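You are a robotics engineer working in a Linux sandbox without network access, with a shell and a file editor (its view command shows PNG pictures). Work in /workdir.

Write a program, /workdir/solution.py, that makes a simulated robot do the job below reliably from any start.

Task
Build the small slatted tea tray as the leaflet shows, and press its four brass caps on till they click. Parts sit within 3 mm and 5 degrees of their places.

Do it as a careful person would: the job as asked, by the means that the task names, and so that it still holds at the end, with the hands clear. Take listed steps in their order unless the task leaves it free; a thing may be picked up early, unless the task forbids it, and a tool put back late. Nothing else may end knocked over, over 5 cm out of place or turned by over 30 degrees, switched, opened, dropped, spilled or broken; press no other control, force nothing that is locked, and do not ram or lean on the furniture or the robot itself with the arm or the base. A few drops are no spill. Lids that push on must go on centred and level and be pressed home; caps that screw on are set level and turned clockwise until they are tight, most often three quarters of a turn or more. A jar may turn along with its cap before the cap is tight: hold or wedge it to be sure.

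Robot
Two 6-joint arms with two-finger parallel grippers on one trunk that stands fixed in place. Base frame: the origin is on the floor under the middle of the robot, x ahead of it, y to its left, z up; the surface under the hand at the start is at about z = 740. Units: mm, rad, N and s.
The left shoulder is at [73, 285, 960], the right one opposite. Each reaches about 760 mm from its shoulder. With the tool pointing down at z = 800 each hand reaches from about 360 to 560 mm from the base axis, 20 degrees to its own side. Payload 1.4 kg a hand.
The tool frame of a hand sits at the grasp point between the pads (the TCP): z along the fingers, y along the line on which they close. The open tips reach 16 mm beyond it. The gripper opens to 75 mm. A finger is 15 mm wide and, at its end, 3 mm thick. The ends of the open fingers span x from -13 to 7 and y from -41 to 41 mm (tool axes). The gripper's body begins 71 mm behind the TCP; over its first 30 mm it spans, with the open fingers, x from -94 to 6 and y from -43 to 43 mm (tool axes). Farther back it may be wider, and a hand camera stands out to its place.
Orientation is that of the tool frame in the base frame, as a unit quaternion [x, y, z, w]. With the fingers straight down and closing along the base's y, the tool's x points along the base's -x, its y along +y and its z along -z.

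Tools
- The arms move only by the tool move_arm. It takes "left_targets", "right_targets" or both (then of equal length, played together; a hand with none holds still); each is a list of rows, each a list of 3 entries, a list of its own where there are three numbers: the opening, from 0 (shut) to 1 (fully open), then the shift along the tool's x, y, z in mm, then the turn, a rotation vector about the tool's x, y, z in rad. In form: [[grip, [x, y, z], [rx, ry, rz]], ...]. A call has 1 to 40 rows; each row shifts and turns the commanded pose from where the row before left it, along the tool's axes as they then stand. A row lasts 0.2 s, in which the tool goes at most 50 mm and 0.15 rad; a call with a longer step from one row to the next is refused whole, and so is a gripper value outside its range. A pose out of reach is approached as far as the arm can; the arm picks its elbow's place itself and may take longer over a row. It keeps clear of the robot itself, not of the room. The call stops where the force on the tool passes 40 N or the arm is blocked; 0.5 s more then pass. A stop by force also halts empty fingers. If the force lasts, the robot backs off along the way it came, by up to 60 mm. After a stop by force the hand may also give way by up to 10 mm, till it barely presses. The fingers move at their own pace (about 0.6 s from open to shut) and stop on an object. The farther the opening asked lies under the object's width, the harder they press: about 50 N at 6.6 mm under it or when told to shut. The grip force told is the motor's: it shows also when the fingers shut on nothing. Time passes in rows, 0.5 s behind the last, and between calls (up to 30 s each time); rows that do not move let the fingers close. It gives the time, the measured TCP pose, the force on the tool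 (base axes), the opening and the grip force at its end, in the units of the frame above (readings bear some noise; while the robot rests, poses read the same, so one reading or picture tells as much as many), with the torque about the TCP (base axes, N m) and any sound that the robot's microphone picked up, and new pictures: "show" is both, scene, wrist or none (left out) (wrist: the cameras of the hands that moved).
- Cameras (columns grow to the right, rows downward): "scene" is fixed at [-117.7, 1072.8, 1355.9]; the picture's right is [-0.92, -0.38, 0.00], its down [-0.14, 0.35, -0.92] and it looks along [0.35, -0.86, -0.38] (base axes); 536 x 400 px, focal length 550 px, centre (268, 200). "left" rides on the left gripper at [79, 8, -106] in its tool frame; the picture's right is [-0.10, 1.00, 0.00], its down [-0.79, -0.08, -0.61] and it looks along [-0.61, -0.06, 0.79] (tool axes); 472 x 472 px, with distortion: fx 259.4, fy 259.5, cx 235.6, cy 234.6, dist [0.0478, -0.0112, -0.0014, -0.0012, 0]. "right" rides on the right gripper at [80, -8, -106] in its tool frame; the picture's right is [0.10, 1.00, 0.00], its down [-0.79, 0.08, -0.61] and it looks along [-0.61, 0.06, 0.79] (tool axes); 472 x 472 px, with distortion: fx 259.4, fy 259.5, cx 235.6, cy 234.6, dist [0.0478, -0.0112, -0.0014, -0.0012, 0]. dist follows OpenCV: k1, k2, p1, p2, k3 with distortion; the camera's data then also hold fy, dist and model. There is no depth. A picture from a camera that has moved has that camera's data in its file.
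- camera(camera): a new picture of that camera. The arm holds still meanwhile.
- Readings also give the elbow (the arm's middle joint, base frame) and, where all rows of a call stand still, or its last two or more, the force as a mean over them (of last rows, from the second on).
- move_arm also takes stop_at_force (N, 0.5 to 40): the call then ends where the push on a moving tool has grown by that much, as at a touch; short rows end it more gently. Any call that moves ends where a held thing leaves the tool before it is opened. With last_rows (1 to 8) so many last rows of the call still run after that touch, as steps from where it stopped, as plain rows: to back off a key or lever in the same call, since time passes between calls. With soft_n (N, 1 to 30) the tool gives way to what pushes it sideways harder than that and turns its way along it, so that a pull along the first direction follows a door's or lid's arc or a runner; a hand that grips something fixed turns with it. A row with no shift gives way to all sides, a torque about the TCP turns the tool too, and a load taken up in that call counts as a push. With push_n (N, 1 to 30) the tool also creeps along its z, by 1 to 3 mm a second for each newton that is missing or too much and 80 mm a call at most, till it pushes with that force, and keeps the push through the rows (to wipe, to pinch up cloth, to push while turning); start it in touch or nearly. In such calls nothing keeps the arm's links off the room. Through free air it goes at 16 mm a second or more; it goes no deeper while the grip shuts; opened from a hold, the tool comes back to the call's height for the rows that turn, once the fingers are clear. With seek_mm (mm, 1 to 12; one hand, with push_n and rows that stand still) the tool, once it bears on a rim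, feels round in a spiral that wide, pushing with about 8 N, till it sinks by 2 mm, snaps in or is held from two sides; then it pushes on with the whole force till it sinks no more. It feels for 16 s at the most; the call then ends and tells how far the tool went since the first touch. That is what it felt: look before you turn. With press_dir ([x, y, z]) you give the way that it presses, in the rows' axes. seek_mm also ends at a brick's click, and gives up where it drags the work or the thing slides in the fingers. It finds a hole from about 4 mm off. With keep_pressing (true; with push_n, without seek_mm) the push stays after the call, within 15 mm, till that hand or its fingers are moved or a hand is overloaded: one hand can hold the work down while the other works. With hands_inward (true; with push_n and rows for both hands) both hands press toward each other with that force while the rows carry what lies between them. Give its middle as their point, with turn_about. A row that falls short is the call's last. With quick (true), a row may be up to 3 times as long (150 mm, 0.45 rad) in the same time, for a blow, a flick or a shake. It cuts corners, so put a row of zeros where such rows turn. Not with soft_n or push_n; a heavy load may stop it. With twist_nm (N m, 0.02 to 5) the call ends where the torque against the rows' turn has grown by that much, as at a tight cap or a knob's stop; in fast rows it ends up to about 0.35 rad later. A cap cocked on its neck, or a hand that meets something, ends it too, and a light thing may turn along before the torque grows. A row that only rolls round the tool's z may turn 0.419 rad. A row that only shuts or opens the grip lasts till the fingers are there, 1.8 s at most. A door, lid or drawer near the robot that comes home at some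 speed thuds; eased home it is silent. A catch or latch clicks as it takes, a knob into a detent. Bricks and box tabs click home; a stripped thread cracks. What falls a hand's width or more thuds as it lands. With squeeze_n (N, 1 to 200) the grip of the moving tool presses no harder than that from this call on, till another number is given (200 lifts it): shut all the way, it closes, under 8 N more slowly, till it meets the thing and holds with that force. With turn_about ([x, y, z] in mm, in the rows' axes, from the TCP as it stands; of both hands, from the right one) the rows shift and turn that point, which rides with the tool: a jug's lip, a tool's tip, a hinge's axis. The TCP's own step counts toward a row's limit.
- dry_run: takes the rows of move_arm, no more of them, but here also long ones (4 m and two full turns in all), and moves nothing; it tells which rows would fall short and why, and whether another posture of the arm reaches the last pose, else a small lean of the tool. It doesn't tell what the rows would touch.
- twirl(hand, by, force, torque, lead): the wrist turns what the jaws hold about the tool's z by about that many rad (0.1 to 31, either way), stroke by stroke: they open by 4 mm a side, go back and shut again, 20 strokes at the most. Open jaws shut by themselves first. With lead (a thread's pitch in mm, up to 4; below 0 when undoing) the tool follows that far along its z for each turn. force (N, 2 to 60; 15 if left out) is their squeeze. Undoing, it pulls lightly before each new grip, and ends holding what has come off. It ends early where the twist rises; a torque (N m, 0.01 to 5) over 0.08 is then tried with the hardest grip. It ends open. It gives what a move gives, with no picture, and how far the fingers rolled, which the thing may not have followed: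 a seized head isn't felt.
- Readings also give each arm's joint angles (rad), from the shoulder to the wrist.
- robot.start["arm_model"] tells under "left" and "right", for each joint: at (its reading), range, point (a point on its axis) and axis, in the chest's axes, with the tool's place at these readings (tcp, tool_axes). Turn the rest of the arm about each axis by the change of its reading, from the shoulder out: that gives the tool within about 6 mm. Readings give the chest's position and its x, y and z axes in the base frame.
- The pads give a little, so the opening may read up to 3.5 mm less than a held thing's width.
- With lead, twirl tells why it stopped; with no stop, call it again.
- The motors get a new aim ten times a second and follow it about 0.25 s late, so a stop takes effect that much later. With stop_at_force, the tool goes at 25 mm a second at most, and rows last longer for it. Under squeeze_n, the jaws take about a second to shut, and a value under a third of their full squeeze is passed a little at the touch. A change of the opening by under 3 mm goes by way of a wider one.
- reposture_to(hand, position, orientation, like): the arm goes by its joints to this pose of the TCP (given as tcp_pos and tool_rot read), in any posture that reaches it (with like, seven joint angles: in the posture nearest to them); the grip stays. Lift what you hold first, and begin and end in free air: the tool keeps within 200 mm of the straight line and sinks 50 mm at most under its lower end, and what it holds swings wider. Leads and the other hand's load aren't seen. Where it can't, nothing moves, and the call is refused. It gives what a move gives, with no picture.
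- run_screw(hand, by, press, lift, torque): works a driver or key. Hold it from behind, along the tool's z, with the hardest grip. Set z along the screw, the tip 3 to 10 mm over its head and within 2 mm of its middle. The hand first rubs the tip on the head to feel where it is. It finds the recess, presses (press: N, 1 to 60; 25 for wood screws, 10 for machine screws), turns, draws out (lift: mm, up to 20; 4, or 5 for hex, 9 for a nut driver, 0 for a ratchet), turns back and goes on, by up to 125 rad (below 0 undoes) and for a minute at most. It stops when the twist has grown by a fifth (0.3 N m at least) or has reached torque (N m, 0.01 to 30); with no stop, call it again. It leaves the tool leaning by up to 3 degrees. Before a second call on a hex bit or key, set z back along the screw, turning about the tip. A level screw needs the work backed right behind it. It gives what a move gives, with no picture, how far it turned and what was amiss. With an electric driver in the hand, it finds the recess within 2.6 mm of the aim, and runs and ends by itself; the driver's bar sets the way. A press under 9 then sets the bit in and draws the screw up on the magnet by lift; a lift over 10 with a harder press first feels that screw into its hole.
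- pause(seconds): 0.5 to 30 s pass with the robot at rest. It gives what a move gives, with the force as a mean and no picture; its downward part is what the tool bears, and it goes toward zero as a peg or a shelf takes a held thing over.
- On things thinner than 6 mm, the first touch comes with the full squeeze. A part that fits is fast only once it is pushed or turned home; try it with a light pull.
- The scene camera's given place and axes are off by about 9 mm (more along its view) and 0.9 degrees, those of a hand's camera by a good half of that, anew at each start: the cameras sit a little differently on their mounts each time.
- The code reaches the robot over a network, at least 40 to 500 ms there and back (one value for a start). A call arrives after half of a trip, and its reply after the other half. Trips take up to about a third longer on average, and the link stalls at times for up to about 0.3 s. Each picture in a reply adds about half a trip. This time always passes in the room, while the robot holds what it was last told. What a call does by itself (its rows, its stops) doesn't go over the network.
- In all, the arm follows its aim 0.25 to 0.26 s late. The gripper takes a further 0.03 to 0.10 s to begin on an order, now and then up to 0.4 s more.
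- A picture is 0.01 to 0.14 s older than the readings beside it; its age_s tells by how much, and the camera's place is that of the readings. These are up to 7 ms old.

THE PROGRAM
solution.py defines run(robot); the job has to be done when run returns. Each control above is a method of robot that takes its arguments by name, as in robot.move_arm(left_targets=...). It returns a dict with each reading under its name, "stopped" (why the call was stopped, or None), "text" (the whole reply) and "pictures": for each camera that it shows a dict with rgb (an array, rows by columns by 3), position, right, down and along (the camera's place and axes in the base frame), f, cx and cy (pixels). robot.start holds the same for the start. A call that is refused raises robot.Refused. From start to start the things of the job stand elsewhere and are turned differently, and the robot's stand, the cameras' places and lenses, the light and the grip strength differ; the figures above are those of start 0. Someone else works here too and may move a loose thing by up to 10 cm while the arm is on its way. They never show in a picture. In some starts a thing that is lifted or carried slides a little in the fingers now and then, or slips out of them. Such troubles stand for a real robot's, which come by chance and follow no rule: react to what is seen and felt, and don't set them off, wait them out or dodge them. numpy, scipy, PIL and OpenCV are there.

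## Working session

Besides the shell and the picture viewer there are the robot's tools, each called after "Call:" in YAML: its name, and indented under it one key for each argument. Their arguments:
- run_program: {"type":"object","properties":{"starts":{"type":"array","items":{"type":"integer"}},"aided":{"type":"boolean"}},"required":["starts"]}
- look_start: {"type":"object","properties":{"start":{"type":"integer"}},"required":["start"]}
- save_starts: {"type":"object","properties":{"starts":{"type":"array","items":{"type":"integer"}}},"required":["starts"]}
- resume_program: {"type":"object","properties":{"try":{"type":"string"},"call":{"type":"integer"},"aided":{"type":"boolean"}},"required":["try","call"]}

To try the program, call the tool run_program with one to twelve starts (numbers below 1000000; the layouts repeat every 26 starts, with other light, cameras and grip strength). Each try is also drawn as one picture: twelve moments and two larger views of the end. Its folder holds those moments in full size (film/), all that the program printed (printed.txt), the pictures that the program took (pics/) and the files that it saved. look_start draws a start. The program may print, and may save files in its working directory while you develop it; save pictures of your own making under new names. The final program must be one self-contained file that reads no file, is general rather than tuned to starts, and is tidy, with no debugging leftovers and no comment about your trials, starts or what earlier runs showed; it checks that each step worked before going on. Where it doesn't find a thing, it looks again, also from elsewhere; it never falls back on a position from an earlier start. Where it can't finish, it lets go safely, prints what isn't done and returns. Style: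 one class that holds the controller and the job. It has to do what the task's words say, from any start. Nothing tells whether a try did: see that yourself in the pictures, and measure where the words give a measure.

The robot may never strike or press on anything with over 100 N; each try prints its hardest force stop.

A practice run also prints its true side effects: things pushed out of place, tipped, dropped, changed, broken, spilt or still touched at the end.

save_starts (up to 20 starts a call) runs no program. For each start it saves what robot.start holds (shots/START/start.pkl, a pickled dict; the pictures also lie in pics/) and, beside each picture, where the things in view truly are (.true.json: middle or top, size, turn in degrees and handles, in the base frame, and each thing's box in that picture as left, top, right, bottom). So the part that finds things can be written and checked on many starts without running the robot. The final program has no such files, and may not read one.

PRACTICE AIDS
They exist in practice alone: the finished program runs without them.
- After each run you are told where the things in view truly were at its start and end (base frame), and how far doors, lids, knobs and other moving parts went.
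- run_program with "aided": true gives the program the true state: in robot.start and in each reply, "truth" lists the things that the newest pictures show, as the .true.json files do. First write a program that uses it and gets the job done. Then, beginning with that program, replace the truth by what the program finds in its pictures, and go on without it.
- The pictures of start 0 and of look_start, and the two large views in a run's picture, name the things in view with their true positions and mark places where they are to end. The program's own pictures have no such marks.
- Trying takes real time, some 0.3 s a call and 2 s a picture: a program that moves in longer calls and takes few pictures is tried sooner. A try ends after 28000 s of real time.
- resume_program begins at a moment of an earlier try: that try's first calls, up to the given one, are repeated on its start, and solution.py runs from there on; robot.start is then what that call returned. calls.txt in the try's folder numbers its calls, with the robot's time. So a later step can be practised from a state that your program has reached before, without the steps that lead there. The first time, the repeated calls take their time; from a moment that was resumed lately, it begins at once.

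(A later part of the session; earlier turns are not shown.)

View /workdir/runs/028_start12/film.png

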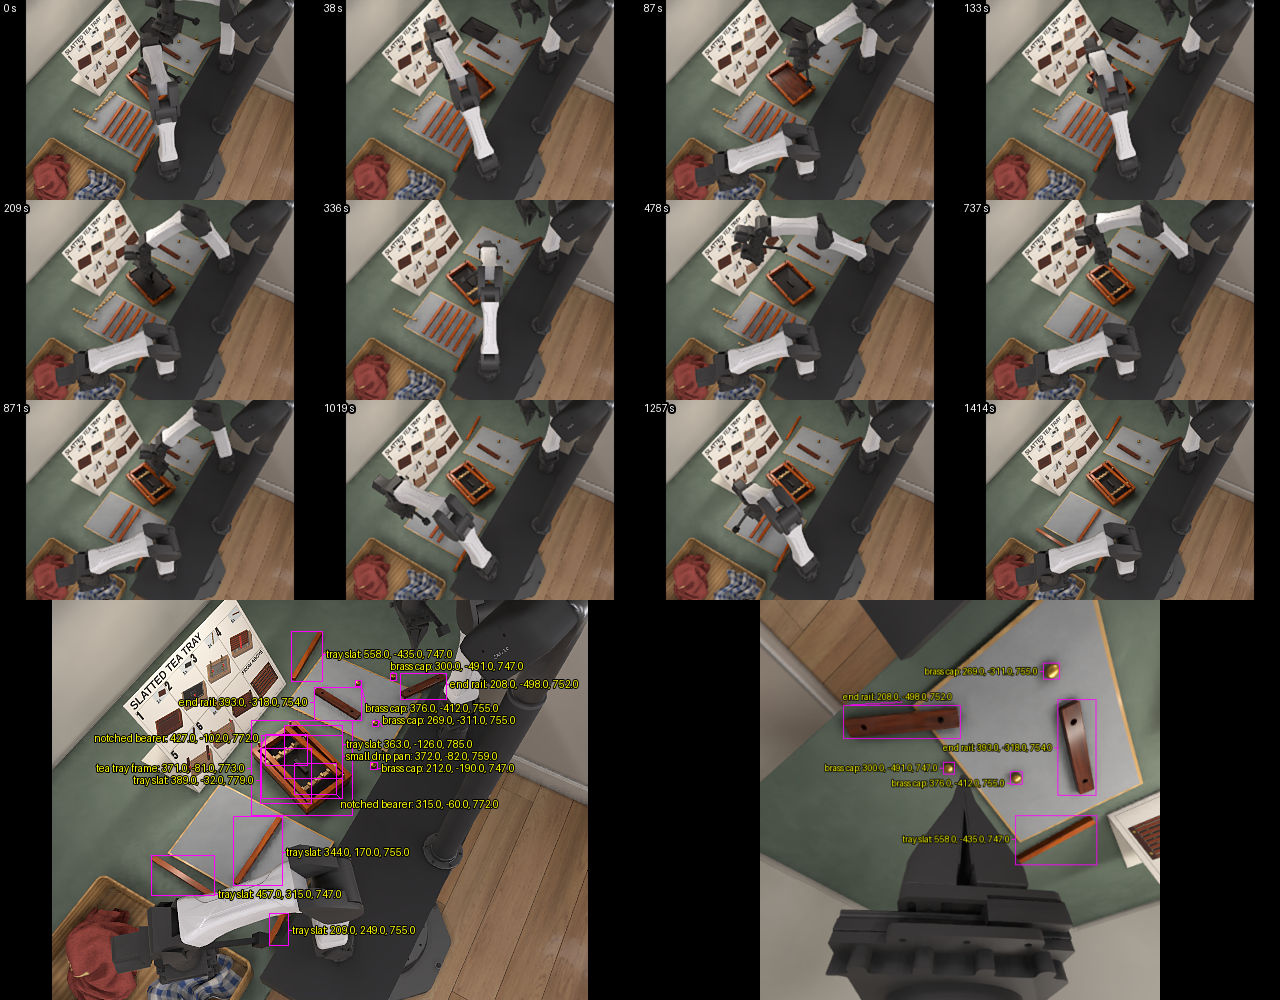

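```bash
cd /workdir && sed -n '/^\[77 /,/^\[111 /p' runs/028_start12/log.txt | cut -c1-200; for k in slat bearer rail cap pan; do echo $k; for r in runs/02[68]_*; do echo -n "${r#runs/}: "; grep -h "enter $k\|MARK $k" $r/log.txt | sed -E 's/.*depth ([-0-9.]+).*/\1/; s/.*MARK.*/|/' | tr '\n' ' '; echo; done; done 2>/dev/null | cut -c1-220
```

```text
[77 245s] IDENTIFY bearer [516.2 122.2 748.1] 78.0 | err [0.1 2.2 0.1]
[77 245s] GRASP bearer left cost 0.0 direct True at [516.2 122.2 748.1] tool [ 0.   0.  19.3] lean 0.0 side 0.0
[78 250s]   v49 loose bearer mer 0.95 sup 0.92 col 1.00 n 131 moved [ 0.2  0.4 -2.5] [ 0.4 -1.7  0. ] sd [0.1 0.1 0.4] | err [-0.2  2.1 -2.4] 
[80 253s]   v50 loose bearer mer 0.91 sup 0.86 col 0.96 n 154 moved [-0.1 -0.7  2. ] [-0.6 -0.1 -0.1] sd [0.2 0.1 0.3] | err [0.1 1.2 1.8] 
[84 259s]   closed 9.0 hold [-1.8  0.1  3.1] [0.7 0.9 0.1]
[85 261s]   v51 held bearer mer 0.89 sup 0.84 col 0.98 n 92 moved [-0.  -0.1  1.6] [-0.7 -2.1 -0. ] sd [0.1 0.1 0.2] | err [0.5 0.7 2.9] 
[85 261s]   picked True tips 0.5
[85 261s] INSERT bearer [60.  0. 23.] q [-1.03, 1.0, 1.06, 1.15, 0.04, -0.91]
[86 268s]   v52 held bearer mer 0.90 sup 0.85 col 0.99 n 92 moved [-0.   0.1  0.1] [ 0.1  0.1 -0. ] sd [0.1 0.1 0.2] | err [-0.8 -0.5  2.7] 
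[86 268s]   v52 frame frame mer 0.94 sup 0.91 col 0.91 n 129 moved [ 3.1 -0.2 -1.2] [-0.1 -0.2  0.4] sd [0.1 0.1 0.1] | err [-0.7  0.5  0.2] 
[89 272s]   v53 held bearer mer 0.90 sup 0.86 col 0.94 n 92 moved [-0.   0.   0.1] [ 0.1 -0.  -0. ] sd [0.1 0.1 0.2] | err [-0.3  0.2  2.8] 
[89 272s]   v53 frame frame mer 0.99 sup 0.98 col 0.97 n 90 moved [-0.7 -0.   0.8] [0.1 0.  0.1] sd [0.1 0.1 0.2] | err [-0.   0.3  1. ] 
[93 286s]   enter bearer #0 shift [0.9 1.4] depth -4.4 F [-3.  2.  4.]
[96 290s]   v54 held bearer mer 0.96 sup 0.93 col 0.92 n 93 moved [-0.1  0.1 -0.1] [ 0.  -0.8  0. ] sd [0.1 0.1 0.2] | err [-0.8 -0.3  3.1] 
[96 290s]   v54 frame frame mer 0.98 sup 0.96 col 0.96 n 92 moved [0.7 0.7 0.2] [ 0.  -0.  -0.2] sd [0.1 0.1 0.2] | err [-0.9 -0.1  1.2] 
[99 302s]   enter bearer #1 shift [ 0.3 -0.1] depth 1.4 F [-4.  3.  3.]
[102 306s]   v55 held bearer mer 0.94 sup 0.92 col 0.94 n 93 moved [-0.  0.  0.] [ 0.  -0.1  0.1] sd [0.1 0.1 0.2] | err [-0.4  0.2  3.8] 
[102 306s]   v55 frame frame mer 0.98 sup 0.97 col 0.97 n 92 moved [-0.7 -0.7 -0.1] [-0.  -0.   0.2] sd [0.1 0.1 0.1] | err [0.  0.3 1.1] 
[105 318s]   enter bearer #2 shift [1.  1.4] depth -4.9 F [-3.  4.  6.]
[108 322s]   v56 held bearer mer 0.95 sup 0.92 col 0.93 n 93 moved [ 0.1  0.  -0.1] [ 0.  -0.1 -0. ] sd [0.1 0.1 0.2] | err [-0.4 -0.3  2.9] 
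[108 322s]   v56 frame frame mer 0.98 sup 0.97 col 0.97 n 92 moved [ 0.1  0.1 -0. ] [ 0.   0.  -0.1] sd [0.1 0.1 0.1] | err [-0.1  0.3  1. ] 
[110 332s]   enter bearer #3 shift [1.7 1.5] depth -5.2 F [-2.  3.  5.]
[113 336s]   v57 held bearer mer 0.95 sup 0.92 col 0.92 n 93 moved [-0. -0. -0.] [ 0. -0. -0.] sd [0.1 0.1 0.2] | err [-1.1  0.4  3.7] 
[113 336s]   v57 frame frame mer 0.97 sup 0.96 col 0.96 n 91 moved [ 0.9 -0.4 -0.6] [-0.1 -0.1  0. ] sd [0.1 0.1 0.1] | err [-0.8  0.9  0.4] 
[115 346s]   enter bearer #4 shift [ 0.1 -0.3] depth 0.8 F [-4.  4.  4.]
[118 350s]   v58 held bearer mer 0.95 sup 0.92 col 0.94 n 93 moved [-0. -0.  0.] [ 0.  -0.1  0. ] sd [0.1 0.1 0.2] | err [-0.8 -0.3  3.7] 
[118 350s]   v58 frame frame mer 0.97 sup 0.95 col 0.97 n 92 moved [-0.6  0.4  0.7] [ 0.  0. -0.] sd [0.1 0.1 0.1] | err [-0.3  0.4  1.1] 
[120 360s]   enter bearer #5 shift [0.7 2. ] depth -5.0 F [-1. -1.  6.]
[123 364s]   v59 held bearer mer 0.94 sup 0.91 col 0.92 n 93 moved [ 0.   0.  -0.1] [ 0.  -0.2 -0. ] sd [0.1 0.1 0.2] | err [-0.2  0.3  3.8] 
[123 364s]   v59 frame frame mer 0.97 sup 0.95 col 0.96 n 91 moved [-0.1  0.1  0.2] [0.1 0.  0.1] sd [0.1 0.1 0.1] | err [-0.2  0.3  1.2] 
[127 378s]   enter bearer #6 shift [-0.2 -1. ] depth 1.5 F [-3. -1.  4.]
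[130 382s]   v60 held bearer mer 0.94 sup 0.91 col 0.94 n 92 moved [ 0. -0. -0.] [0. 0. 0.] sd [0.1 0.1 0.2] | err [ 0.1 -0.3  3. ] 
[130 382s]   v60 frame frame mer 0.98 sup 0.98 col 0.97 n 96 moved [ 0.1 -0.4 -0.3] [-0.  -0.  -0.3] sd [0.1 0.1 0.1] | err [-0.2 -0.3  0.9] 
[134 396s]   enter bearer #7 shift [1.3 1.9] depth -5.0 F [-2.  1.  5.]
[135 397s] PRINT Setback: the bearer does not go in
[135 397s]    at insert:1776 < fetch:1875 < fill_seats:1896 < build:1910
[136 398s] PUT DOWN bearer
[137 403s]   v61 held bearer mer 0.93 sup 0.89 col 0.99 n 92 moved [ 0.1  0.  -0.1] [-0.  -0.2 -0. ] sd [0.1 0.1 0.2] | err [-2.1  2.3  3.8] 
[141 409s]   v62 loose bearer mer 0.94 sup 0.92 col 1.00 n 144 moved [-1.5  1.2  0.6] [-0.1 -1.3  0.1] sd [0.1 0.1 0.3] | err [-1.9  2.7  0.6] 
[142 411s] LOOK ROUND
[161 478s] STOCK slat[300, 173, 747]:1.07 slat[257, 173, 747]:1.07 slat[431, 174, 748]:1.05 slat[210, 250, 745]:1.04 rail[209, -504, 745]:1.03 slat[387, 174, 749]:0.98 bearer[349, 319, 739]:0.93 rail[
[161 478s] frame [370.8 -84.8 737.3] 160.0
[166 516s] IDENTIFY bearer [562.9 235.4 747.7] 3.0 | err [-0.4  3.2  1.7]
[166 516s] GRASP bearer left cost 0.6 direct True at [562.9 235.4 747.7] tool [-22.9   0.   20. ] lean -12.0 side 0.0
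[167 522s]   v85 loose bearer mer 0.97 sup 0.96 col 0.99 n 119 moved [ 0.8 -1.2 -0.6] [-1.3 -0.8  0.1] sd [0.4 0.1 0.5] | err [0.3 2.3 1. ] 
[169 525s]   v86 loose bearer mer 0.92 sup 0.88 col 1.00 n 130 moved [-1.2  0.5  1.6] [0.3 0.  0.1] sd [0.3 0.1 0.3] | err [0.2 2.6 1.3] 
[173 531s]   closed 8.9 hold [ 2.3 -0.3  0.6] [-1.  -4.2 -0. ]
[174 532s]   v87 held bearer mer 0.91 sup 0.87 col 1.00 n 67 moved [-1.4  0.1  1.8] [ 0.7 -0.3  0.3] sd [0.3 0.1 0.3] | err [1.4 1.5 3.1] 
[174 532s]   picked True tips 2.2
[174 532s] INSERT bearer [60.  0. 23.] q [-0.89, 0.73, 1.53, 0.76, -0.25, -1.03]
[175 538s]   v88 held bearer mer 0.92 sup 0.89 col 1.00 n 66 moved [-0.3  0.   0.1] [ 0.1  0.1 -0. ] sd [0.2 0.1 0.2] | err [-1.  -0.1  0.9] 
[175 538s]   v88 frame frame mer 0.99 sup 0.99 col 0.81 n 169 moved [ 1.5 -2.9  2.6] [ 0.4 -0.1 -0. ] sd [0.1 0.1 0.1] | err [-0.5 -0.4 -0. ] 
[178 542s]   v89 held bearer mer 0.93 sup 0.89 col 0.98 n 67 moved [-0.1  0.   0.1] [ 0.1  0.1 -0. ] sd [0.2 0.1 0.2] | err [-0.4 -1.1  0.8] 
[178 542s]   v89 frame frame mer 0.99 sup 0.98 col 0.86 n 139 moved [-0.2 -0.   0.3] [-0.1 -0.2  0.1] sd [0.1 0.1 0.1] | err [-0.3 -0.5  0.2] 
[182 557s]   enter bearer #0 shift [ 1.6 -2.1] depth 11.8 F [1. 1. 2.]
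[183 558s]   release at [ 3.1 -1.6  0.7] [ 0.2 -0.3 -0. ]
[185 561s]   v90 frame frame mer 0.99 sup 0.99 col 0.85 n 154 moved [0.5 2.1 0.9] [ 0.2  0.3 -0.2] sd [0.1 0.1 0.1] | err [-1.5 -1.2  1.1] 
[185 561s]   v90 shows bearer mer 0.96 sup 0.94 col 0.95 n 77 moved [-0.4 -0.   0.6] [-0.1  0.   0.1] sd [0.4 0.1 0.4] | err [-1.7 -1.1  1.8] 
[185 561s]   shows bearer [60.  0. 23.] True
[185 561s] MARK bearer [60.  0. 23.] True
[185 561s]   inserted True
[189 577s] IDENTIFY bearer [349.6 318.6 741.1] 3.0 | err [-1.4  3.4  1.1]
[189 577s] GRASP bearer left cost 1.7 direct True at [349.6 318.6 741.1] tool [ 2.8  0.  18.4] lean 18.0 side 0.0
[190 584s]   v95 loose bearer mer 0.98 sup 0.98 col 1.00 n 120 moved [-1.4 -0.9  0.2] [-1.3 -1.4  0. ] sd [0.1 0.1 0.4] | err [-3.   2.6  1.2] 
[192 587s]   v96 loose bearer mer 0.95 sup 0.92 col 1.00 n 143 moved [0.2 0.2 2. ] [ 0.1 -0.2 -0.1] sd [0.1 0.1 0.3] | err [-2.6  2.7  2.1] 
[196 593s]   closed 9.2 hold [-0.6  0.3 -0.8] [ 1.4  0.1 -0.5]
[197 594s]   v97 held bearer mer 0.95 sup 0.93 col 1.00 n 91 moved [-0.3 -0.   2.7] [-0.3  1.3  0.8] sd [0.1 0.1 0.2] | err [-2.   2.3  2.7] 
[197 594s]   picked True tips 2.9
[197 594s] INSERT bearer [-60.   0.  23.] q [-0.66, 1.13, 0.87, 1.07, -0.29, 1.87]
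[198 598s]   v98 held bearer mer 0.91 sup 0.87 col 0.97 n 87 moved [-0.1 -0.  -0.1] [ 0.  -1.2  0.1] sd [0.1 0.1 0.2] | err [ 1.  -0.5  0.6] 
[198 598s]   v98 frame frame mer 0.98 sup 0.98 col 0.85 n 83 moved [-1.7 -2.2 -0.6] [0.  0.1 0.3] sd [0.1 0.1 0.2] | err [0.7 0.2 0.6] 
[201 602s]   v99 held bearer mer 0.92 sup 0.88 col 0.96 n 87 moved [-0.1 -0.1 -0.1] [-0.  -0.6  0. ] sd [0.1 0.1 0.2] | err [0.6 0.1 0.2] 
[201 602s]   v99 frame frame mer 0.95 sup 0.93 col 0.85 n 53 moved [ 0.5 -0.9  0.3] [ 0.1  0.1 -0.1] sd [0.1 0.1 0.2] | err [0.5 1.3 0.9] 
[203 613s]   enter bearer #0 shift [-0.3 -0.8] depth 2.6 F [-6.  4. -0.]
[206 617s]   v100 held bearer mer 0.92 sup 0.88 col 0.97 n 86 moved [ 0.  -0.  -0.1] [-0.  -0.7 -0. ] sd [0.1 0.1 0.2] | err [ 0.1 -0.6 -0.2] 
[206 617s]   v100 frame frame mer 0.98 sup 0.96 col 0.82 n 54 moved [-0.1  0.4 -0. ] [ 0.  -0.1  0.1] sd [0.1 0.1 0.2] | err [0.4 0.9 0.8] 
[208 627s]   enter bearer #1 shift [ 0.3 -1. ] depth 10.6 F [-5.  2. -1.]
[209 629s]   release at [0.2 0.4 1.2] [-104.1  108.4  -98.9]
[211 632s]   v101 frame frame mer 0.98 sup 0.97 col 0.83 n 72 moved [-0.4 -0.1  0.8] [-0.  -0.1 -0.1] sd [0.1 0.1 0.2] | err [0.9 0.8 1.6] 
[211 632s]   v101 shows bearer mer 0.95 sup 0.93 col 0.99 n 73 moved [ 0.   0.1 -0.2] [-0.  -0.1 -0.1] sd [0.1 0.1 0.5] | err [1.3 0.1 1.5] 
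[211 632s]   shows bearer [-60.   0.  23.] True
[211 632s] MARK bearer [-60.   0.  23.] True
[211 632s]   inserted True
[211 632s] GRASP slat left cost 0.0 direct True at [431.1 174.  748. ] tool [25.9 -0.  21.7] lean -6.0 side 0.0
[212 638s]   v102 loose slat mer 1.00 sup 1.00 col 0.99 n 97 moved [-1.7  1.8  0.8] [ 3.7 -0.4 -0.2] sd [0.2 0.1 0.9] | err [-0.5  2.2  0.8] 
[214 642s]   v103 loose slat mer 0.99 sup 0.99 col 0.98 n 96 moved [-0.1  0.1 -0.6] [-0.3  0.2 -0.1] sd [0.2 0.1 0.5] | err [-0.8  1.8 -0.6] 
[218 648s]   closed 12.4 hold [0.7 0.1 0.2] [ 0.3  0.  -0. ]
[219 649s]   v104 held slat mer 1.00 sup 1.00 col 0.98 n 46 moved [-0.8  0.3 -0.9] [ 0.8 -0.8  0. ] sd [0.2 0.1 0.8] | err [-0.6  1.2 -1.1] 
[219 649s]   picked True tips 7.2
[219 649s] INSERT slat [  0.  -52.5  32. ] q [-0.78, 0.88, 1.22, 0.97, 0.05, 0.41]
[220 653s]   v105 held slat mer 0.97 sup 0.96 col 1.00 n 46 moved [ 0.3  0.  -0.3] [-0.1 -0.9 -0.1] sd [0.2 0.1 0.4] | err [-0.5  0.3 -1.2] 
[220 653s]   v105 frame frame mer 0.97 sup 0.96 col 0.95 n 98 moved [ 0.7  0.1 -1.4] [ 0.  -0.1  0.1] sd [0.1 0.2 0.3] | err [0.2 0.8 0.2] 
[223 657s]   v106 held slat mer 0.99 sup 0.98 col 1.00 n 47 moved [ 0.1 -0.  -0.1] [-0.1 -0.5 -0.1] sd [0.2 0.1 0.4] | err [-0.2 -0.3 -1.3] 
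[223 657s]   v106 frame frame mer 0.97 sup 0.95 col 0.94 n 71 moved [0.2 0.3 0.3] [-0.2 -0.1  0. ] sd [0.1 0.1 0.2] | err [0.  0.5 0.6] 
[226 666s]   enter slat #0 shift [1.5 1.5] depth 14.8 F [0. 0. 4.]
[227 666s]   release at [ 1.3  2.2 -0.1] [ 0.1  0.  -0.6]
[229 669s]   v107 frame frame mer 1.00 sup 1.00 col 0.93 n 95 moved [-0.4  0.4  1.2] [ 0.   0.2 -0.1] sd [0.1 0.1 0.2] | err [0.2 0.  1.8] 
[229 669s]   v107 shows slat mer 0.96 sup 0.94 col 0.98 n 72 moved [ 0.2  0.9 -0.4] [0.8 0.  0.2] sd [0.2 0.1 0.5] | err [-0.2 -0.4  1.4] 
[229 669s]   shows slat [  0.  -52.5  32. ] True
[229 669s] MARK slat [  0.  -52.5  32. ] True
[229 669s]   inserted True
[229 669s] GRASP slat right cost 0.1 direct True at [256.7 172.7 746.6] tool [-25.9   0.   21.7] lean -6.0 side 0.0
[231 681s]   v108 loose slat mer 1.00 sup 1.00 col 0.99 n 99 moved [1.1 2.  4.4] [ 2.2 -1.   0. ] sd [0.2 0.1 0.8] | err [-3.2  3.6  3.1] 
[233 684s]   v109 loose slat mer 0.99 sup 0.98 col 1.00 n 97 moved [ 1.7  0.5 -0.3] [-0.1  0.2 -0. ] sd [0.2 0.1 0.5] | err [-3.7  5.3  2.8] 
[238 692s]   closed 13.0 hold [-0.6  0.1  0.6] [ 0.5  1.5 -0.1]
[239 694s]   v110 held slat mer 0.97 sup 0.96 col 1.00 n 50 moved [-0.7  0.5 -0.6] [ 0.6  1.6 -0.2] sd [0.2 0.2 0.9] | err [-2.6  3.9  3. ] 
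[239 694s]   picked True tips 6.2
[239 694s] INSERT slat [ 0.  52.5 32. ] q [0.56, 0.4, 2.03, 0.6, -0.11, -0.89]
[240 699s]   v111 held slat mer 0.95 sup 0.92 col 1.00 n 52 moved [-2.  -0.  -0.9] [-0.2  2.   0.2] sd [0.2 0.1 0.4] | err [ 0.5  0.5 -3.1] 
[240 699s]   v111 frame frame mer 0.92 sup 0.88 col 0.96 n 193 moved [-0.3 -1.4 -2.5] [-0.4  0.2  0.3] sd [0.1 0.2 0.3] | err [ 0.7  1.1 -0.7] 
[243 703s]   v112 held slat mer 0.94 sup 0.91 col 1.00 n 51 moved [-0.1  0.1 -0. ] [-0.1  0.3  0.1] sd [0.2 0.1 0.4] | err [ 0.8  1.  -3. ] 
[243 703s]   v112 frame frame mer 0.94 sup 0.91 col 0.96 n 139 moved [ 0.   0.  -0.2] [-0.6  0.  -0. ] sd [0.1 0.2 0.2] | err [ 0.6  0.7 -1. ] 
[247 714s]   enter slat #0 shift [0.5 0.4] depth 10.6 F [-3. -3.  4.]
[248 715s]   release at [-0.7 -0.3  3.3] [ -2.9  11.7 179.3]
[250 718s]   v113 frame frame mer 0.94 sup 0.90 col 0.97 n 174 moved [-1.5  0.9  1.5] [ 0.3 -0.4 -0.5] sd [0.1 0.1 0.2] | err [ 1.9 -0.6  0.5] 
[250 718s]   v113 shows slat mer 0.45 sup 0.18 col 0.89 n 74 moved [ 0.1 -1.   0.1] [0.4 0.  1.6] sd [0.3 0.2 0.8] | err [-1.1 -3.9 -6. ] BAD
[250 718s]   shows slat [ 0.  52.5 32. ] False
[251 721s]   v114 med frame mer 0.86 sup 0.79 col 0.91 n 167 moved [ 0.1 -0.7  0.2] [-0.1 -0.2  0.2] sd [0.1 0.1 0.1] | err [2.2 0.5 0.7] 
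[251 721s]   v114 shows slat mer 0.88 sup 0.83 col 0.98 n 85 moved [-0.1 -1.5 -0. ] [ 0.3 -0.3  1.5] sd [0.6 0.2 0.5] | err [-0.3 -2.5 -5.4] 
[251 721s]   shows slat [ 0.  52.5 32. ] False
[252 726s]   v115 med frame mer 0.96 sup 0.95 col 0.94 n 116 moved [2.7 0.3 0.6] [-0.1 -0.2  0.2] sd [0.2 0.1 0.1] | err [-0.5  1.1  1.4] 
[252 726s]   v115 shows slat mer 0.83 sup 0.75 col 0.99 n 76 moved [-0.6 -2.8 -0. ] [ 0.  -0.5  2.3] sd [0.5 0.2 0.5] | err [-1.8 -0.9 -4.7] 
[252 726s]   shows slat [ 0.  52.5 32. ] False
[253 731s]   v116 med frame mer 0.94 sup 0.91 col 0.87 n 300 moved [-0.8 -0.4 -0.3] [-0.2 -0.  -0.1] sd [0.  0.1 0.1] | err [0.3 1.2 1.1] 
[253 731s]   v116 shows slat mer 0.46 sup 0.19 col 0.97 n 57 moved [ 0.7 -0.   1.7] [-0.1  0.2  0.4] sd [0.3 0.3 0.2] | err [-3.4 -2.9 -3.4] BAD
[253 731s]   shows slat [ 0.  52.5 32. ] False
[254 735s]   v117 med frame mer 0.96 sup 0.95 col 0.97 n 184 moved [ 2.3  1.6 -0.8] [-0.1 -0.3  0.2] sd [0.1 0.1 0.1] | err [-2.3  0.5  0.3] 
[254 735s]   v117 shows slat mer 0.47 sup 0.31 col 0.70 n 73 moved [ 0.1 -0.1  0.1] [-0.8 -0.1  0.1] sd [0.6 0.1 0.5] | err [-5.2 -3.9 -5.8] BAD
[254 735s]   shows slat [ 0.  52.5 32. ] False
[254 735s] PRINT Setback: the slat is not seen in its seat
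[254 735s]    at release:1833 < insert:1773 < fetch:1875 < fill_seats:1896 < build:1910
[255 737s] LOOK ROUND
[274 804s] STOCK slat[386, 173, 745]:1.07 slat[299, 173, 746]:1.07 slat[210, 250, 745]:1.04 rail[209, -504, 745]:1.03 rail[395, -323, 742]:0.92 slat[347, 169, 737]:0.91 cap[378, -419, 743]:0.85 cap[30
[274 804s] frame [370.8 -84.7 737.6] 160.1
[274 804s] GRASP slat right cost 0.2 direct True at [299.4 172.9 746.3] tool [-26.9   0.   22. ] lean -12.0 side 0.0
[276 824s]   v136 loose slat mer 0.98 sup 0.98 col 1.00 n 97 moved [2.1 1.4 3.8] [ 2.7 -0.7  0.2] sd [0.3 0.1 0.9] | err [-2.7  4.9  2.1] 
[279 829s]   v137 loose slat mer 0.98 sup 0.96 col 1.00 n 96 moved [1.6 0.9 0.1] [-0.2 -0.   0. ] sd [0.3 0.1 0.4] | err [-3.6  6.4  2.3] 
[285 839s]   closed 13.2 hold [-0.4  0.1  2. ] [ 0.3  1.  -0.1]
[286 840s]   v138 held slat mer 1.00 sup 1.00 col 0.99 n 53 moved [-2.1  0.5 -0.5] [ 0.3  0.6 -0.4] sd [0.2 0.1 0.8] | err [-2.2  4.   2.9] 
[286 840s]   picked True tips 5.4
[286 840s] INSERT slat [ 0.  52.5 32. ] q [0.59, 0.36, 2.1, 0.51, -0.19, -0.91]
[287 845s]   v139 held slat mer 0.95 sup 0.92 col 1.00 n 54 moved [-1.  -0.7  3.1] [-0.6  0.3 -0. ] sd [0.2 0.2 1. ] | err [-0.1 -0.3  0.1] 
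[287 845s]   v139 frame frame mer 0.95 sup 0.92 col 0.96 n 169 moved [ 0.7 -3.5  1.8] [-0.4 -0.1 -0.1] sd [0.1 0.2 0.2] | err [ 0.3  0.6 -0.6] 
[290 849s]   v140 held slat mer 0.90 sup 0.84 col 1.00 n 53 moved [0.3 0.1 0.3] [-0.  -0.6  0. ] sd [0.2 0.1 0.3] | err [0.6 0.5 0.6] 
[290 849s]   v140 frame frame mer 0.94 sup 0.90 col 0.97 n 143 moved [ 0.3 -0.9  0.8] [-0.1  0.   0. ] sd [0.1 0.1 0.2] | err [0.3 1.4 0.2] 
[294 860s]   enter slat #0 shift [-1.2 -7.3] depth -1.6 F [-4. -6. 16.]
[297 864s]   v141 held slat mer 0.93 sup 0.90 col 0.99 n 52 moved [0.  0.1 0.1] [-0.  -0.2  0.1] sd [0.2 0.1 0.3] | err [0.4 0.1 0.1] 
[297 864s]   v141 frame frame mer 0.94 sup 0.91 col 0.97 n 142 moved [ 0.2 -0.1  0.2] [-0.  -0.1  0.1] sd [0.1 0.1 0.1] | err [0.2 0.5 0.4] 
[299 871s]   enter slat #1 shift [2.6 3.5] depth -3.7 F [-4. -6. 15.]
[302 874s]   v142 held slat mer 0.94 sup 0.91 col 1.00 n 50 moved [0.6 0.3 0.7] [ 0.2 -4.1  0.1] sd [0.2 0.2 1.1] | err [-0.2  0.8  0.1] 
[302 874s]   v142 frame frame mer 0.93 sup 0.89 col 0.96 n 142 moved [-0.4  0.5 -0.3] [-0.  -0.  -0.2] sd [0.1 0.1 0.1] | err [ 0.4 -0.   0.1] 
[306 886s]   enter slat #2 shift [4.5 2. ] depth -3.6 F [-1. -0. 18.]
[309 889s]   v143 held slat mer 0.88 sup 0.82 col 1.00 n 49 moved [0.3 0.  0.8] [ 0.  -2.1  0.2] sd [0.1 0.1 0.3] | err [ 0.1  0.8 -0.5] 
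[309 889s]   v143 frame frame mer 0.97 sup 0.96 col 0.98 n 133 moved [ 0.2 -0.   0. ] [ 0.  -0.1  0. ] sd [0.1 0.1 0.1] | err [0.3 0.1 0.1] 
[311 896s]   enter slat #3 shift [ -1.5 -10.1] depth -0.7 F [ 2. -3. 16.]
[314 900s]   v144 held slat mer 0.92 sup 0.87 col 1.00 n 49 moved [ 0.1 -0.1  0.2] [-0.  -0.6 -0. ] sd [0.1 0.1 0.3] | err [ 0.6  0.4 -0.6] 
[314 900s]   v144 frame frame mer 0.96 sup 0.95 col 0.98 n 138 moved [-0.2  0.4 -0.1] [ 0.1 -0.   0. ] sd [0.1 0.1 0.1] | err [ 0.4 -0.4 -0. ] 
[318 911s]   enter slat #4 shift [-1.5 -8.5] depth -0.4 F [-3. -5. 14.]
[321 915s]   v145 held slat mer 0.90 sup 0.86 col 1.00 n 49 moved [-0.   0.   0.1] [-0.  -0.1 -0. ] sd [0.1 0.1 0.3] | err [-0.5  0.6 -0.6] 
[321 915s]   v145 frame frame mer 0.96 sup 0.95 col 0.99 n 134 moved [ 0.4 -0.6  0.1] [ 0. -0.  0.] sd [0.1 0.1 0.1] | err [0.2 0.4 0.1] 
[324 924s]   enter slat #5 shift [2.7 2.9] depth -3.0 F [-4. -4. 15.]
[327 927s]   v146 held slat mer 0.86 sup 0.78 col 1.00 n 50 moved [0.6 0.  0.5] [ 0.1 -1.4  0.1] sd [0.1 0.1 0.4] | err [-0.2 -0.  -0.6] 
[327 927s]   v146 frame frame mer 0.88 sup 0.82 col 0.98 n 136 moved [-1.4  0.1  0.1] [ 0. -0. -0.] sd [0.1 0.1 0.2] | err [ 1.5 -0.2  0.2] 
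[331 938s]   enter slat #6 shift [1.1 0.5] depth -1.7 F [-1. -1. 14.]
[334 942s]   v147 held slat mer 0.81 sup 0.71 col 1.00 n 48 moved [0.2 0.1 0.5] [ 0.1 -1.3  0.1] sd [0.1 0.1 0.4] | err [ 0.5 -0.1 -0.9] 
[334 942s]   v147 frame frame mer 0.95 sup 0.93 col 0.99 n 130 moved [ 1.4 -0.1 -0.1] [-0.  -0.   0.1] sd [0.1 0.1 0.2] | err [0.2 0.3 0. ] 
[338 953s]   enter slat #7 shift [-1.1 -9.9] depth -1.5 F [-1. -4. 14.]
[339 954s] PRINT Setback: the slat does not go in
[339 954s]    at insert:1776 < fetch:1875 < fill_seats:1896 < build:1910
[340 955s] PUT DOWN slat
[341 960s]   v148 held slat mer 0.96 sup 0.94 col 1.00 n 49 moved [ 0.2 -0.1  0.2] [ 0.2 -1.  -0.3] sd [0.1 0.1 0.4] | err [ 3.7 -3.3  1.9] 
[346 968s]   v149 loose slat mer 1.00 sup 1.00 col 1.00 n 101 moved [ 0.3 -0.5  3.8] [ 1.2 -1.  -0.1] sd [0.1 0.1 0.8] | err [ 4.2 -4.7  3.8] 
[347 970s] LOOK ROUND
[366 1035s] STOCK slat[386, 174, 745]:1.07 slat[210, 250, 745]:1.03 rail[209, -504, 745]:1.03 slat[563, -437, 740]:1.00 rail[394, -323, 742]:0.92 slat[347, 169, 736]:0.91 cap[378, -418, 744]:0.88 cap[
[366 1035s] frame [370.4 -84.9 738. ] 160.2
[366 1035s] GRASP slat right cost 0.8 direct True at [ 563.  -437.3  739.7] tool [24.1  1.3 20.5] lean 6.0 side 8.0
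[368 1054s]   v168 loose slat mer 0.98 sup 0.97 col 1.00 n 79 moved [-0.4 -0.3 -3.1] [-4.4  2.9  0.3] sd [0.2 0.1 1. ] | err [ 4.6 -3.3 -3.4] 
[370 1056s]   v169 loose slat mer 0.94 sup 0.91 col 0.99 n 88 moved [ 0.6 -0.2 -0.2] [-1.2 -0.2 -0.1] sd [0.2 0.1 0.9] | err [ 4.6 -2.8 -3.7] 
[376 1066s]   closed 13.1 hold [-0.2  1.8 -2.9] [7.5 4.1 1.6]
[377 1068s]   v170 held slat mer 1.00 sup 1.00 col 1.00 n 41 moved [ 0.2 -0.7 -0. ] [-0.7 -5.2 -0.4] sd [0.3 0.2 1.3] | err [ 3.2 -3.2 -1.5] 
[377 1068s]   picked True tips 7.5
[377 1068s] INSERT slat [ 0.  52.5 32. ] q [0.48, 0.52, 1.9, 0.74, 0.04, -0.81]
[378 1072s]   v171 held slat mer 0.92 sup 0.88 col 1.00 n 42 moved [ 0.2 -0.1 -0.2] [ 0.  -0.5  0.1] sd [0.2 0.1 0.4] | err [-0.4  0.6 -5.7] 
[378 1072s]   v171 frame frame mer 0.93 sup 0.89 col 0.94 n 172 moved [ 1.2 -3.9  1.7] [-0.2 -0.5 -0.1] sd [0.1 0.2 0.2] | err [-0.2  0.  -0.3] 
[381 1075s]   v172 held slat mer 0.96 sup 0.93 col 1.00 n 43 moved [ 0.2  0.2 -0.4] [ 0.1 -1.   0. ] sd [0.1 0.1 0.4] | err [-0.3 -0.3 -6.3] 
[381 1075s]   v172 frame frame mer 0.93 sup 0.90 col 0.96 n 115 moved [-0.7  0.3  0.8] [ 0.  -0.1 -0.2] sd [0.1 0.1 0.2] | err [ 0.5 -0.5  0.5] 
[383 1082s]   enter slat #0 shift [-0.4 -0.4] depth 3.7 F [ 1.  1. 11.]
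[386 1086s]   v173 held slat mer 0.95 sup 0.93 col 1.00 n 41 moved [-0.4  0.1  3.3] [ 0.1  1.7 -0.1] sd [0.3 0.3 1.9] | err [-0.2 -0.5 -3.6] 
[386 1086s]   v173 frame frame mer 0.96 sup 0.94 col 0.96 n 126 moved [ 0.8  0.5 -0.5] [-0.   0.1  0.1] sd [0.1 0.1 0.2] | err [-0.6 -0.7 -0. ] 
[390 1097s]   enter slat #1 shift [-2.8  2.1] depth 0.3 F [-2. -2. 14.]
[393 1101s]   v174 held slat mer 0.91 sup 0.87 col 1.00 n 41 moved [ 0.1  0.  -0. ] [ 0.  -0.1  0. ] sd [0.2 0.1 0.4] | err [-1.   0.2 -4.4] 
[393 1101s]   v174 frame frame mer 0.95 sup 0.92 col 0.95 n 127 moved [-0.1 -0.9 -0.1] [-0.  0. -0.] sd [0.1 0.1 0.2] | err [-0.2  0.  -0.2] 
[395 1108s]   enter slat #2 shift [-2.5  0.3] depth -0.0 F [-4. -3. 12.]
[398 1112s]   v175 held slat mer 0.94 sup 0.91 col 1.00 n 42 moved [-0.1  0.   0.1] [-0.   0.3 -0.1] sd [0.2 0.1 0.4] | err [-0.1  1.  -4.1] 
[398 1112s]   v175 frame frame mer 0.95 sup 0.92 col 0.96 n 128 moved [ 0.1 -0.2  0.2] [ 0.  -0.   0.1] sd [0.1 0.1 0.2] | err [-0.2  0.3 -0. ] 
[401 1120s]   enter slat #3 shift [ 0.9 -2.3] depth 0.2 F [-4. -2. 11.]
[404 1124s]   v176 held slat mer 0.91 sup 0.87 col 1.00 n 40 moved [-0.1 -0.   0.3] [0.  0.6 0.1] sd [0.2 0.1 0.4] | err [-0.5  0.3 -4.6] 
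[404 1124s]   v176 frame frame mer 0.93 sup 0.90 col 0.96 n 128 moved [-0.2  0.3 -0. ] [-0.   0.1 -0.1] sd [0.1 0.1 0.2] | err [-0.1 -0.1 -0. ] 
[406 1131s]   enter slat #4 shift [-1.5 -0.9] depth 0.5 F [ 1.  0. 13.]
[409 1135s]   v177 held slat mer 0.94 sup 0.91 col 1.00 n 41 moved [-0.  -0.   0.3] [-0.1  0.7  0. ] sd [0.2 0.1 0.4] | err [-0.4  0.7 -4.3] 
[409 1135s]   v177 frame frame mer 0.94 sup 0.91 col 0.95 n 128 moved [ 0.1 -0.  -0.1] [0.  0.  0.1] sd [0.1 0.1 0.2] | err [-0.2 -0.  -0.2] 
[412 1144s]   enter slat #5 shift [-1.4  2.2] depth 0.1 F [-3. -1. 12.]
[415 1148s]   v178 held slat mer 0.91 sup 0.87 col 1.00 n 41 moved [0.2 0.  0.2] [-0.   0.5 -0. ] sd [0.2 0.1 0.4] | err [-0.8  0.3 -4. ] 
[415 1148s]   v178 frame frame mer 0.93 sup 0.90 col 0.95 n 130 moved [ 0.4  0.1 -0.1] [-0.  -0.1 -0. ] sd [0.1 0.1 0.2] | err [-0.6 -0.  -0.3] 
[417 1155s]   enter slat #6 shift [-1.6  0.4] depth 0.1 F [-4. -4. 12.]
[420 1159s]   v179 held slat mer 0.89 sup 0.84 col 1.00 n 41 moved [0.  0.1 0.2] [-0.   0.4 -0.1] sd [0.2 0.1 0.4] | err [-1.   0.1 -3.4] 
[420 1159s]   v179 frame frame mer 0.95 sup 0.92 col 0.96 n 128 moved [-0.2 -0.3  0.1] [-0. -0.  0.] sd [0.1 0.1 0.2] | err [-0.3  0.2 -0.2] 
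[422 1166s]   enter slat #7 shift [ 1.6 -1.3] depth -0.2 F [ 0. -1. 11.]
[423 1167s] PRINT Setback: the slat does not go in
[423 1167s]    at insert:1776 < fetch:1875 < fill_seats:1896 < build:1910
[424 1168s] PUT DOWN slat
[425 1172s]   v180 held slat mer 1.00 sup 1.00 col 1.00 n 40 moved [-1.2 -0.2 -0.1] [-0.5  5.  -0.3] sd [0.3 0.2 1.8] | err [ 3.5 -3.1 -2.3] 
[429 1178s]   v181 loose slat mer 1.00 sup 1.00 col 1.00 n 69 moved [-2.1 -0.2 -0.4] [ 0.  -0.4 -1.3] sd [0.3 0.4 1.7] | err [ 5.1 -3.9 -3.9] 
[430 1180s] LOOK ROUND
[449 1246s] STOCK slat[209, 250, 744]:1.04 rail[209, -504, 745]:1.01 slat[388, 174, 747]:0.99 slat[562, -438, 740]:0.99 rail[394, -323, 742]:0.92 cap[377, -418, 746]:0.91 slat[347, 168, 737]:0.90 cap[
[449 1246s] frame [370.1 -84.3 737.5] 160.2
[449 1246s] GRASP slat left cost 0.6 direct True at [387.6 173.7 747.5] tool [26.9 -0.  22. ] lean -12.0 side 0.0
[450 1258s]   v200 loose slat mer 1.00 sup 1.00 col 0.99 n 96 moved [-1.8  2.   0.9] [3.8 0.1 0.1] sd [0.3 0.1 0.9] | err [-1.1  1.8  0.3] 
[452 1260s]   v201 loose slat mer 0.98 sup 0.97 col 0.99 n 95 moved [-0.8  0.2 -1.3] [-0.5  0.2 -0.4] sd [0.2 0.1 0.5] | err [-1.4  0.9 -1.3] 
[457 1268s]   closed 12.7 hold [-0.5  0.1 -0.5] [ 0.3  0.  -0. ]
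[458 1270s]   v202 held slat mer 1.00 sup 1.00 col 0.99 n 50 moved [-1.   0.3 -0.9] [ 0.8 -0.7 -0.1] sd [0.2 0.1 0.8] | err [-1.3  0.9 -0.7] 
[458 1270s]   picked True tips 8.1
[458 1270s] INSERT slat [ 0.  52.5 32. ] q [-0.98, 1.06, 0.88, 1.06, 0.12, 0.61]
[459 1274s]   v203 held slat mer 0.94 sup 0.91 col 1.00 n 50 moved [ 0.1  0.1 -0. ] [-0.  -0.1 -0.1] sd [0.2 0.1 0.4] | err [ 0.8 -0.5 -0.3] 
[459 1274s]   v203 frame frame mer 0.94 sup 0.91 col 0.94 n 171 moved [ 0.2 -2.9  3.6] [ 0.4 -0.2 -0.4] sd [0.1 0.1 0.2] | err [ 0.1 -0.3  1. ] 
[462 1278s]   v204 held slat mer 0.87 sup 0.81 col 1.00 n 51 moved [ 0.1 -0.1  0. ] [-0.   0.   0.1] sd [0.2 0.1 0.4] | err [ 0.2 -0.8  0.2] 
[462 1278s]   v204 frame frame mer 0.93 sup 0.90 col 0.95 n 158 moved [-0.1 -0.3  0.6] [-0.3 -0.1  0. ] sd [0.1 0.1 0.1] | err [ 0.3 -0.3  1.7] 
[466 1289s]   enter slat #0 shift [-3.7 11.6] depth -2.2 F [ 1. -3.  4.]
[469 1293s]   v205 held slat mer 0.93 sup 0.89 col 1.00 n 50 moved [ 0.4  0.  -0.3] [-0.1 -0.8 -0.1] sd [0.2 0.1 0.4] | err [-0.1 -0.7 -0.2] 
[469 1293s]   v205 frame frame mer 0.94 sup 0.91 col 0.94 n 166 moved [ 0.5  0.7 -0. ] [ 0.  -0.1  0.1] sd [0.1 0.1 0.1] | err [-0.4 -0.8  1.7] 
[473 1304s]   enter slat #1 shift [-4.2 10.6] depth -1.9 F [-1.  2.  5.]
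[476 1308s]   v206 held slat mer 0.94 sup 0.91 col 1.00 n 50 moved [ 0.1 -0.  -0.2] [-0.  -0.6 -0. ] sd [0.2 0.1 0.4] | err [-0.5 -0.7 -0.5] 
[476 1308s]   v206 frame frame mer 0.94 sup 0.91 col 0.93 n 170 moved [ 0.  -0.5 -0.1] [-0.1  0.1  0. ] sd [0.1 0.1 0.1] | err [-0.3 -0.3  1.6] 
[480 1319s]   enter slat #2 shift [-6.3 10.2] depth -1.0 F [ 1. -5.  9.]
[483 1323s]   v207 held slat mer 0.83 sup 0.74 col 1.00 n 52 moved [ 0.2 -0.1 -0.5] [-0.  -1.3  0.1] sd [0.3 0.1 0.4] | err [ 0.4 -0.6 -0.3] 
[483 1323s]   v207 frame frame mer 0.93 sup 0.90 col 0.93 n 165 moved [ 0.2  0.2 -0.2] [ 0.  -0.1 -0. ] sd [0.1 0.1 0.1] | err [-0.5 -0.4  1.4] 
[487 1334s]   enter slat #3 shift [-1.9 10.8] depth 0.4 F [-2. -1.  8.]
[490 1338s]   v208 held slat mer 0.88 sup 0.83 col 1.00 n 53 moved [-0.2 -0.   0.1] [-0.  -0.1  0.1] sd [0.2 0.1 0.2] | err [ 0.5 -0.8  0.4] 
[490 1338s]   v208 frame frame mer 0.93 sup 0.90 col 0.94 n 164 moved [-0.2  0.1 -0. ] [-0.  0. -0.] sd [0.1 0.1 0.1] | err [-0.4 -0.6  1.3] 
[493 1347s]   enter slat #4 shift [-1.9 11.7] depth -0.1 F [-3.  4.  5.]
[496 1351s]   v209 held slat mer 0.89 sup 0.84 col 1.00 n 53 moved [ 0.5 -0.  -0.5] [-0.1 -1.1 -0.1] sd [0.3 0.1 0.4] | err [-0.7 -0.6  0. ] 
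[496 1351s]   v209 frame frame mer 0.94 sup 0.91 col 0.93 n 166 moved [ 0.3 -0.3 -0. ] [-0. -0.  0.] sd [0.1 0.1 0.1] | err [-0.6 -0.3  1.3] 
[500 1362s]   enter slat #5 shift [-4.3 11.1] depth -2.5 F [-1.  2.  5.]
[503 1366s]   v210 held slat mer 0.94 sup 0.91 col 1.00 n 53 moved [ 0.3  0.1 -0.2] [-0.1 -0.6 -0.1] sd [0.3 0.1 0.4] | err [-0.4 -0.5 -0.4] 
[503 1366s]   v210 frame frame mer 0.94 sup 0.91 col 0.93 n 169 moved [-0.1  0.3  0.1] [ 0.   0.  -0.1] sd [0.1 0.1 0.1] | err [-0.6 -0.6  1.5] 
[507 1377s]   enter slat #6 shift [-6.6 10. ] depth -0.8 F [-1. -3.  8.]
[510 1381s]   v211 held slat mer 0.92 sup 0.88 col 1.00 n 52 moved [-0.2 -0.1 -0.1] [-0.  -0.8  0.2] sd [0.2 0.1 0.2] | err [ 0.5 -0.3  0.7] 
[510 1381s]   v211 frame frame mer 0.94 sup 0.90 col 0.92 n 167 moved [ 0.2 -0.3 -0. ] [ 0.  -0.1  0.1] sd [0.1 0.1 0.1] | err [-0.6 -0.2  1.4] 
[514 1392s]   enter slat #7 shift [-3.8 11.2] depth -0.6 F [ 2. -4.  9.]
[515 1393s] PRINT Setback: the slat does not go in
[515 1393s]    at insert:1776 < fetch:1875 < fill_seats:1896 < build:1910
[516 1394s] PUT DOWN slat
[517 1399s]   v212 held slat mer 1.00 sup 1.00 col 1.00 n 52 moved [-0.2  0.  -0.2] [ 0.1 -0.3  0. ] sd [0.2 0.1 0.2] | err [-0.6  2.8  0.6] 
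[522 1407s]   v213 loose slat mer 0.96 sup 0.94 col 1.00 n 93 moved [-1.  -0.2 -1.2] [1.2 1.2 0.1] sd [0.5 0.1 0.8] | err [ 0.6  3.2 -1.2] 
[524 1414s] PRINT Not done. Still to be set in: slat, slat, slat, slat, slat, rail, rail, cap, cap, cap, cap
[524 1414s] MEM 263 cpu 94
[524 1414s] PRINT filled pbbs----------- 1414.3 524 {'pan': 1, 'bearer': 11, 'slat': 26}
slat
026_start11: 
026_start12: 4.3 7.2 8.9 14.4 | 11.8 | 13.7 | 14.4 | 15.5 | 15.4 | 
026_start17: 
026_start2: 10.8 | 8.4 13.9 | -4.1 8.5 8.9 8.7 8.3 9.5 10.2 1.4 11.6 | 1.7 12.0 | 9.8 11.0 | 11.1 | 
026_start24: 
026_start4: 
026_start5: 
026_start7: 2.0 13.4 | 13.0 | 13.7 | 13.3 | 14.2 | 
028_start1: 4.2 4.2 13.4 | 12.9 | 13.1 | 12.2 | 13.6 | 12.7 | 
028_start12: 14.8 | 10.6 -1.6 -3.7 -3.6 -0.7 -0.4 -3.0 -1.7 -1.5 3.7 0.3 -0.0 0.2 0.5 0.1 0.1 -0.2 -2.2 -1.9 -1.0 0.4 -0.1 -2.5 -0.8 -0.6 
028_start17: 15.7 | 11.7 | 13.6 | 14.1 | 9.8 13.4 | 10.1 | 
028_start18: 15.4 | 9.3 14.2 | 11.0 | 8.9 14.1 | 13.3 | 14.9 | 
028_start24: 13.6 | 14.1 | 12.2 | 12.7 | 14.4 | 14.3 | 
028_start3: 9.7 9.4 10.3 | 10.0 | 13.5 | 
028_start5: 14.5 | 15.3 | 15.5 | 16.7 | 3.0 2.7 3.1 4.7 7.4 3.8 4.0 14.9 | 
028_start7: 13.9 | 4.8 11.9 | 12.5 | 13.1 | 13.8 | 
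bearer
026_start11: 
026_start12: 12.7 | 11.1 | 
026_start17: 
026_start2: 13.1 | 10.4 | 
026_start24: 
026_start4: 
026_start5: 
026_start7: 14.7 | 15.0 | 
028_start1: 12.5 | 7.5 | 
028_start12: -4.4 1.4 -4.9 -5.2 0.8 -5.0 1.5 -5.0 11.8 | 2.6 10.6 | 
028_start17: 14.3 | -0.5 11.5 | 
028_start18: 16.3 | 14.6 | 
028_start24: 13.9 | 12.2 | 
028_start3: 13.6 | 13.4 | 
028_start5: 13.9 | 10.1 | 
028_start7: 6.0 7.1 6.0 5.5 6.5 13.6 | 16.0 | 
rail
026_start11: 
026_start12: 
026_start17: 
026_start2: 10.6 | 7.4 8.4 0.5 7.7 7.0 | 
026_start24: 
026_start4: 
026_start5: 
026_start7: 
028_start1: 13.0 | 15.0 | 
028_start12: 
028_start17: 13.7 | 15.2 | 
028_start18: 14.4 | 13.1 | 
028_start24: 12.8 | 13.5 | 
028_start3: 
028_start5: 
028_start7: 
cap
026_start11: 
026_start12: 
026_start17: 
026_start2: 8.7 | 7.7 | 6.6 7.0 6.8 6.8 0.2 6.4 0.6 0.4 6.6 | 8.0 | 
026_start24: 
026_start4: 
026_start5: 
026_start7: 
028_start1: 4.4 | 7.7 | -0.1 -1.2 -0.8 -0.2 -0.7 0.0 6.0 | 6.7 | 
028_start12: 
028_start17: 6.0 | 5.4 | 2.6 2.7 2.5 2.7 2.7 3.0 6.8 | 
028_start18: 6.5 | 6.2 | 7.5 | 6.7 | 
028_start24: 6.6 | 6.6 | 7.2 | 7.5 | 
028_start3: 
028_start5: 
028_start7: 
pan
026_start11: 
026_start12: 15.1 | 
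026_start17: 
026_start2: 0.5 0.1 12.6 | 
026_start24: 
026_start4: 12.7 | 
026_start5: 
026_start7: 15.0 | 
028_start1: 13.4 | 
028_start12: 14.3 | 
028_start17: 0.8 2.8 1.6 4.2 3.8 12.1 | 
028_start18: 13.9 | 
028_start24: 12.4 | 
028_start3: 14.7 | 
028_start5: 13.9 | 
028_start7: 14.4 | 
```

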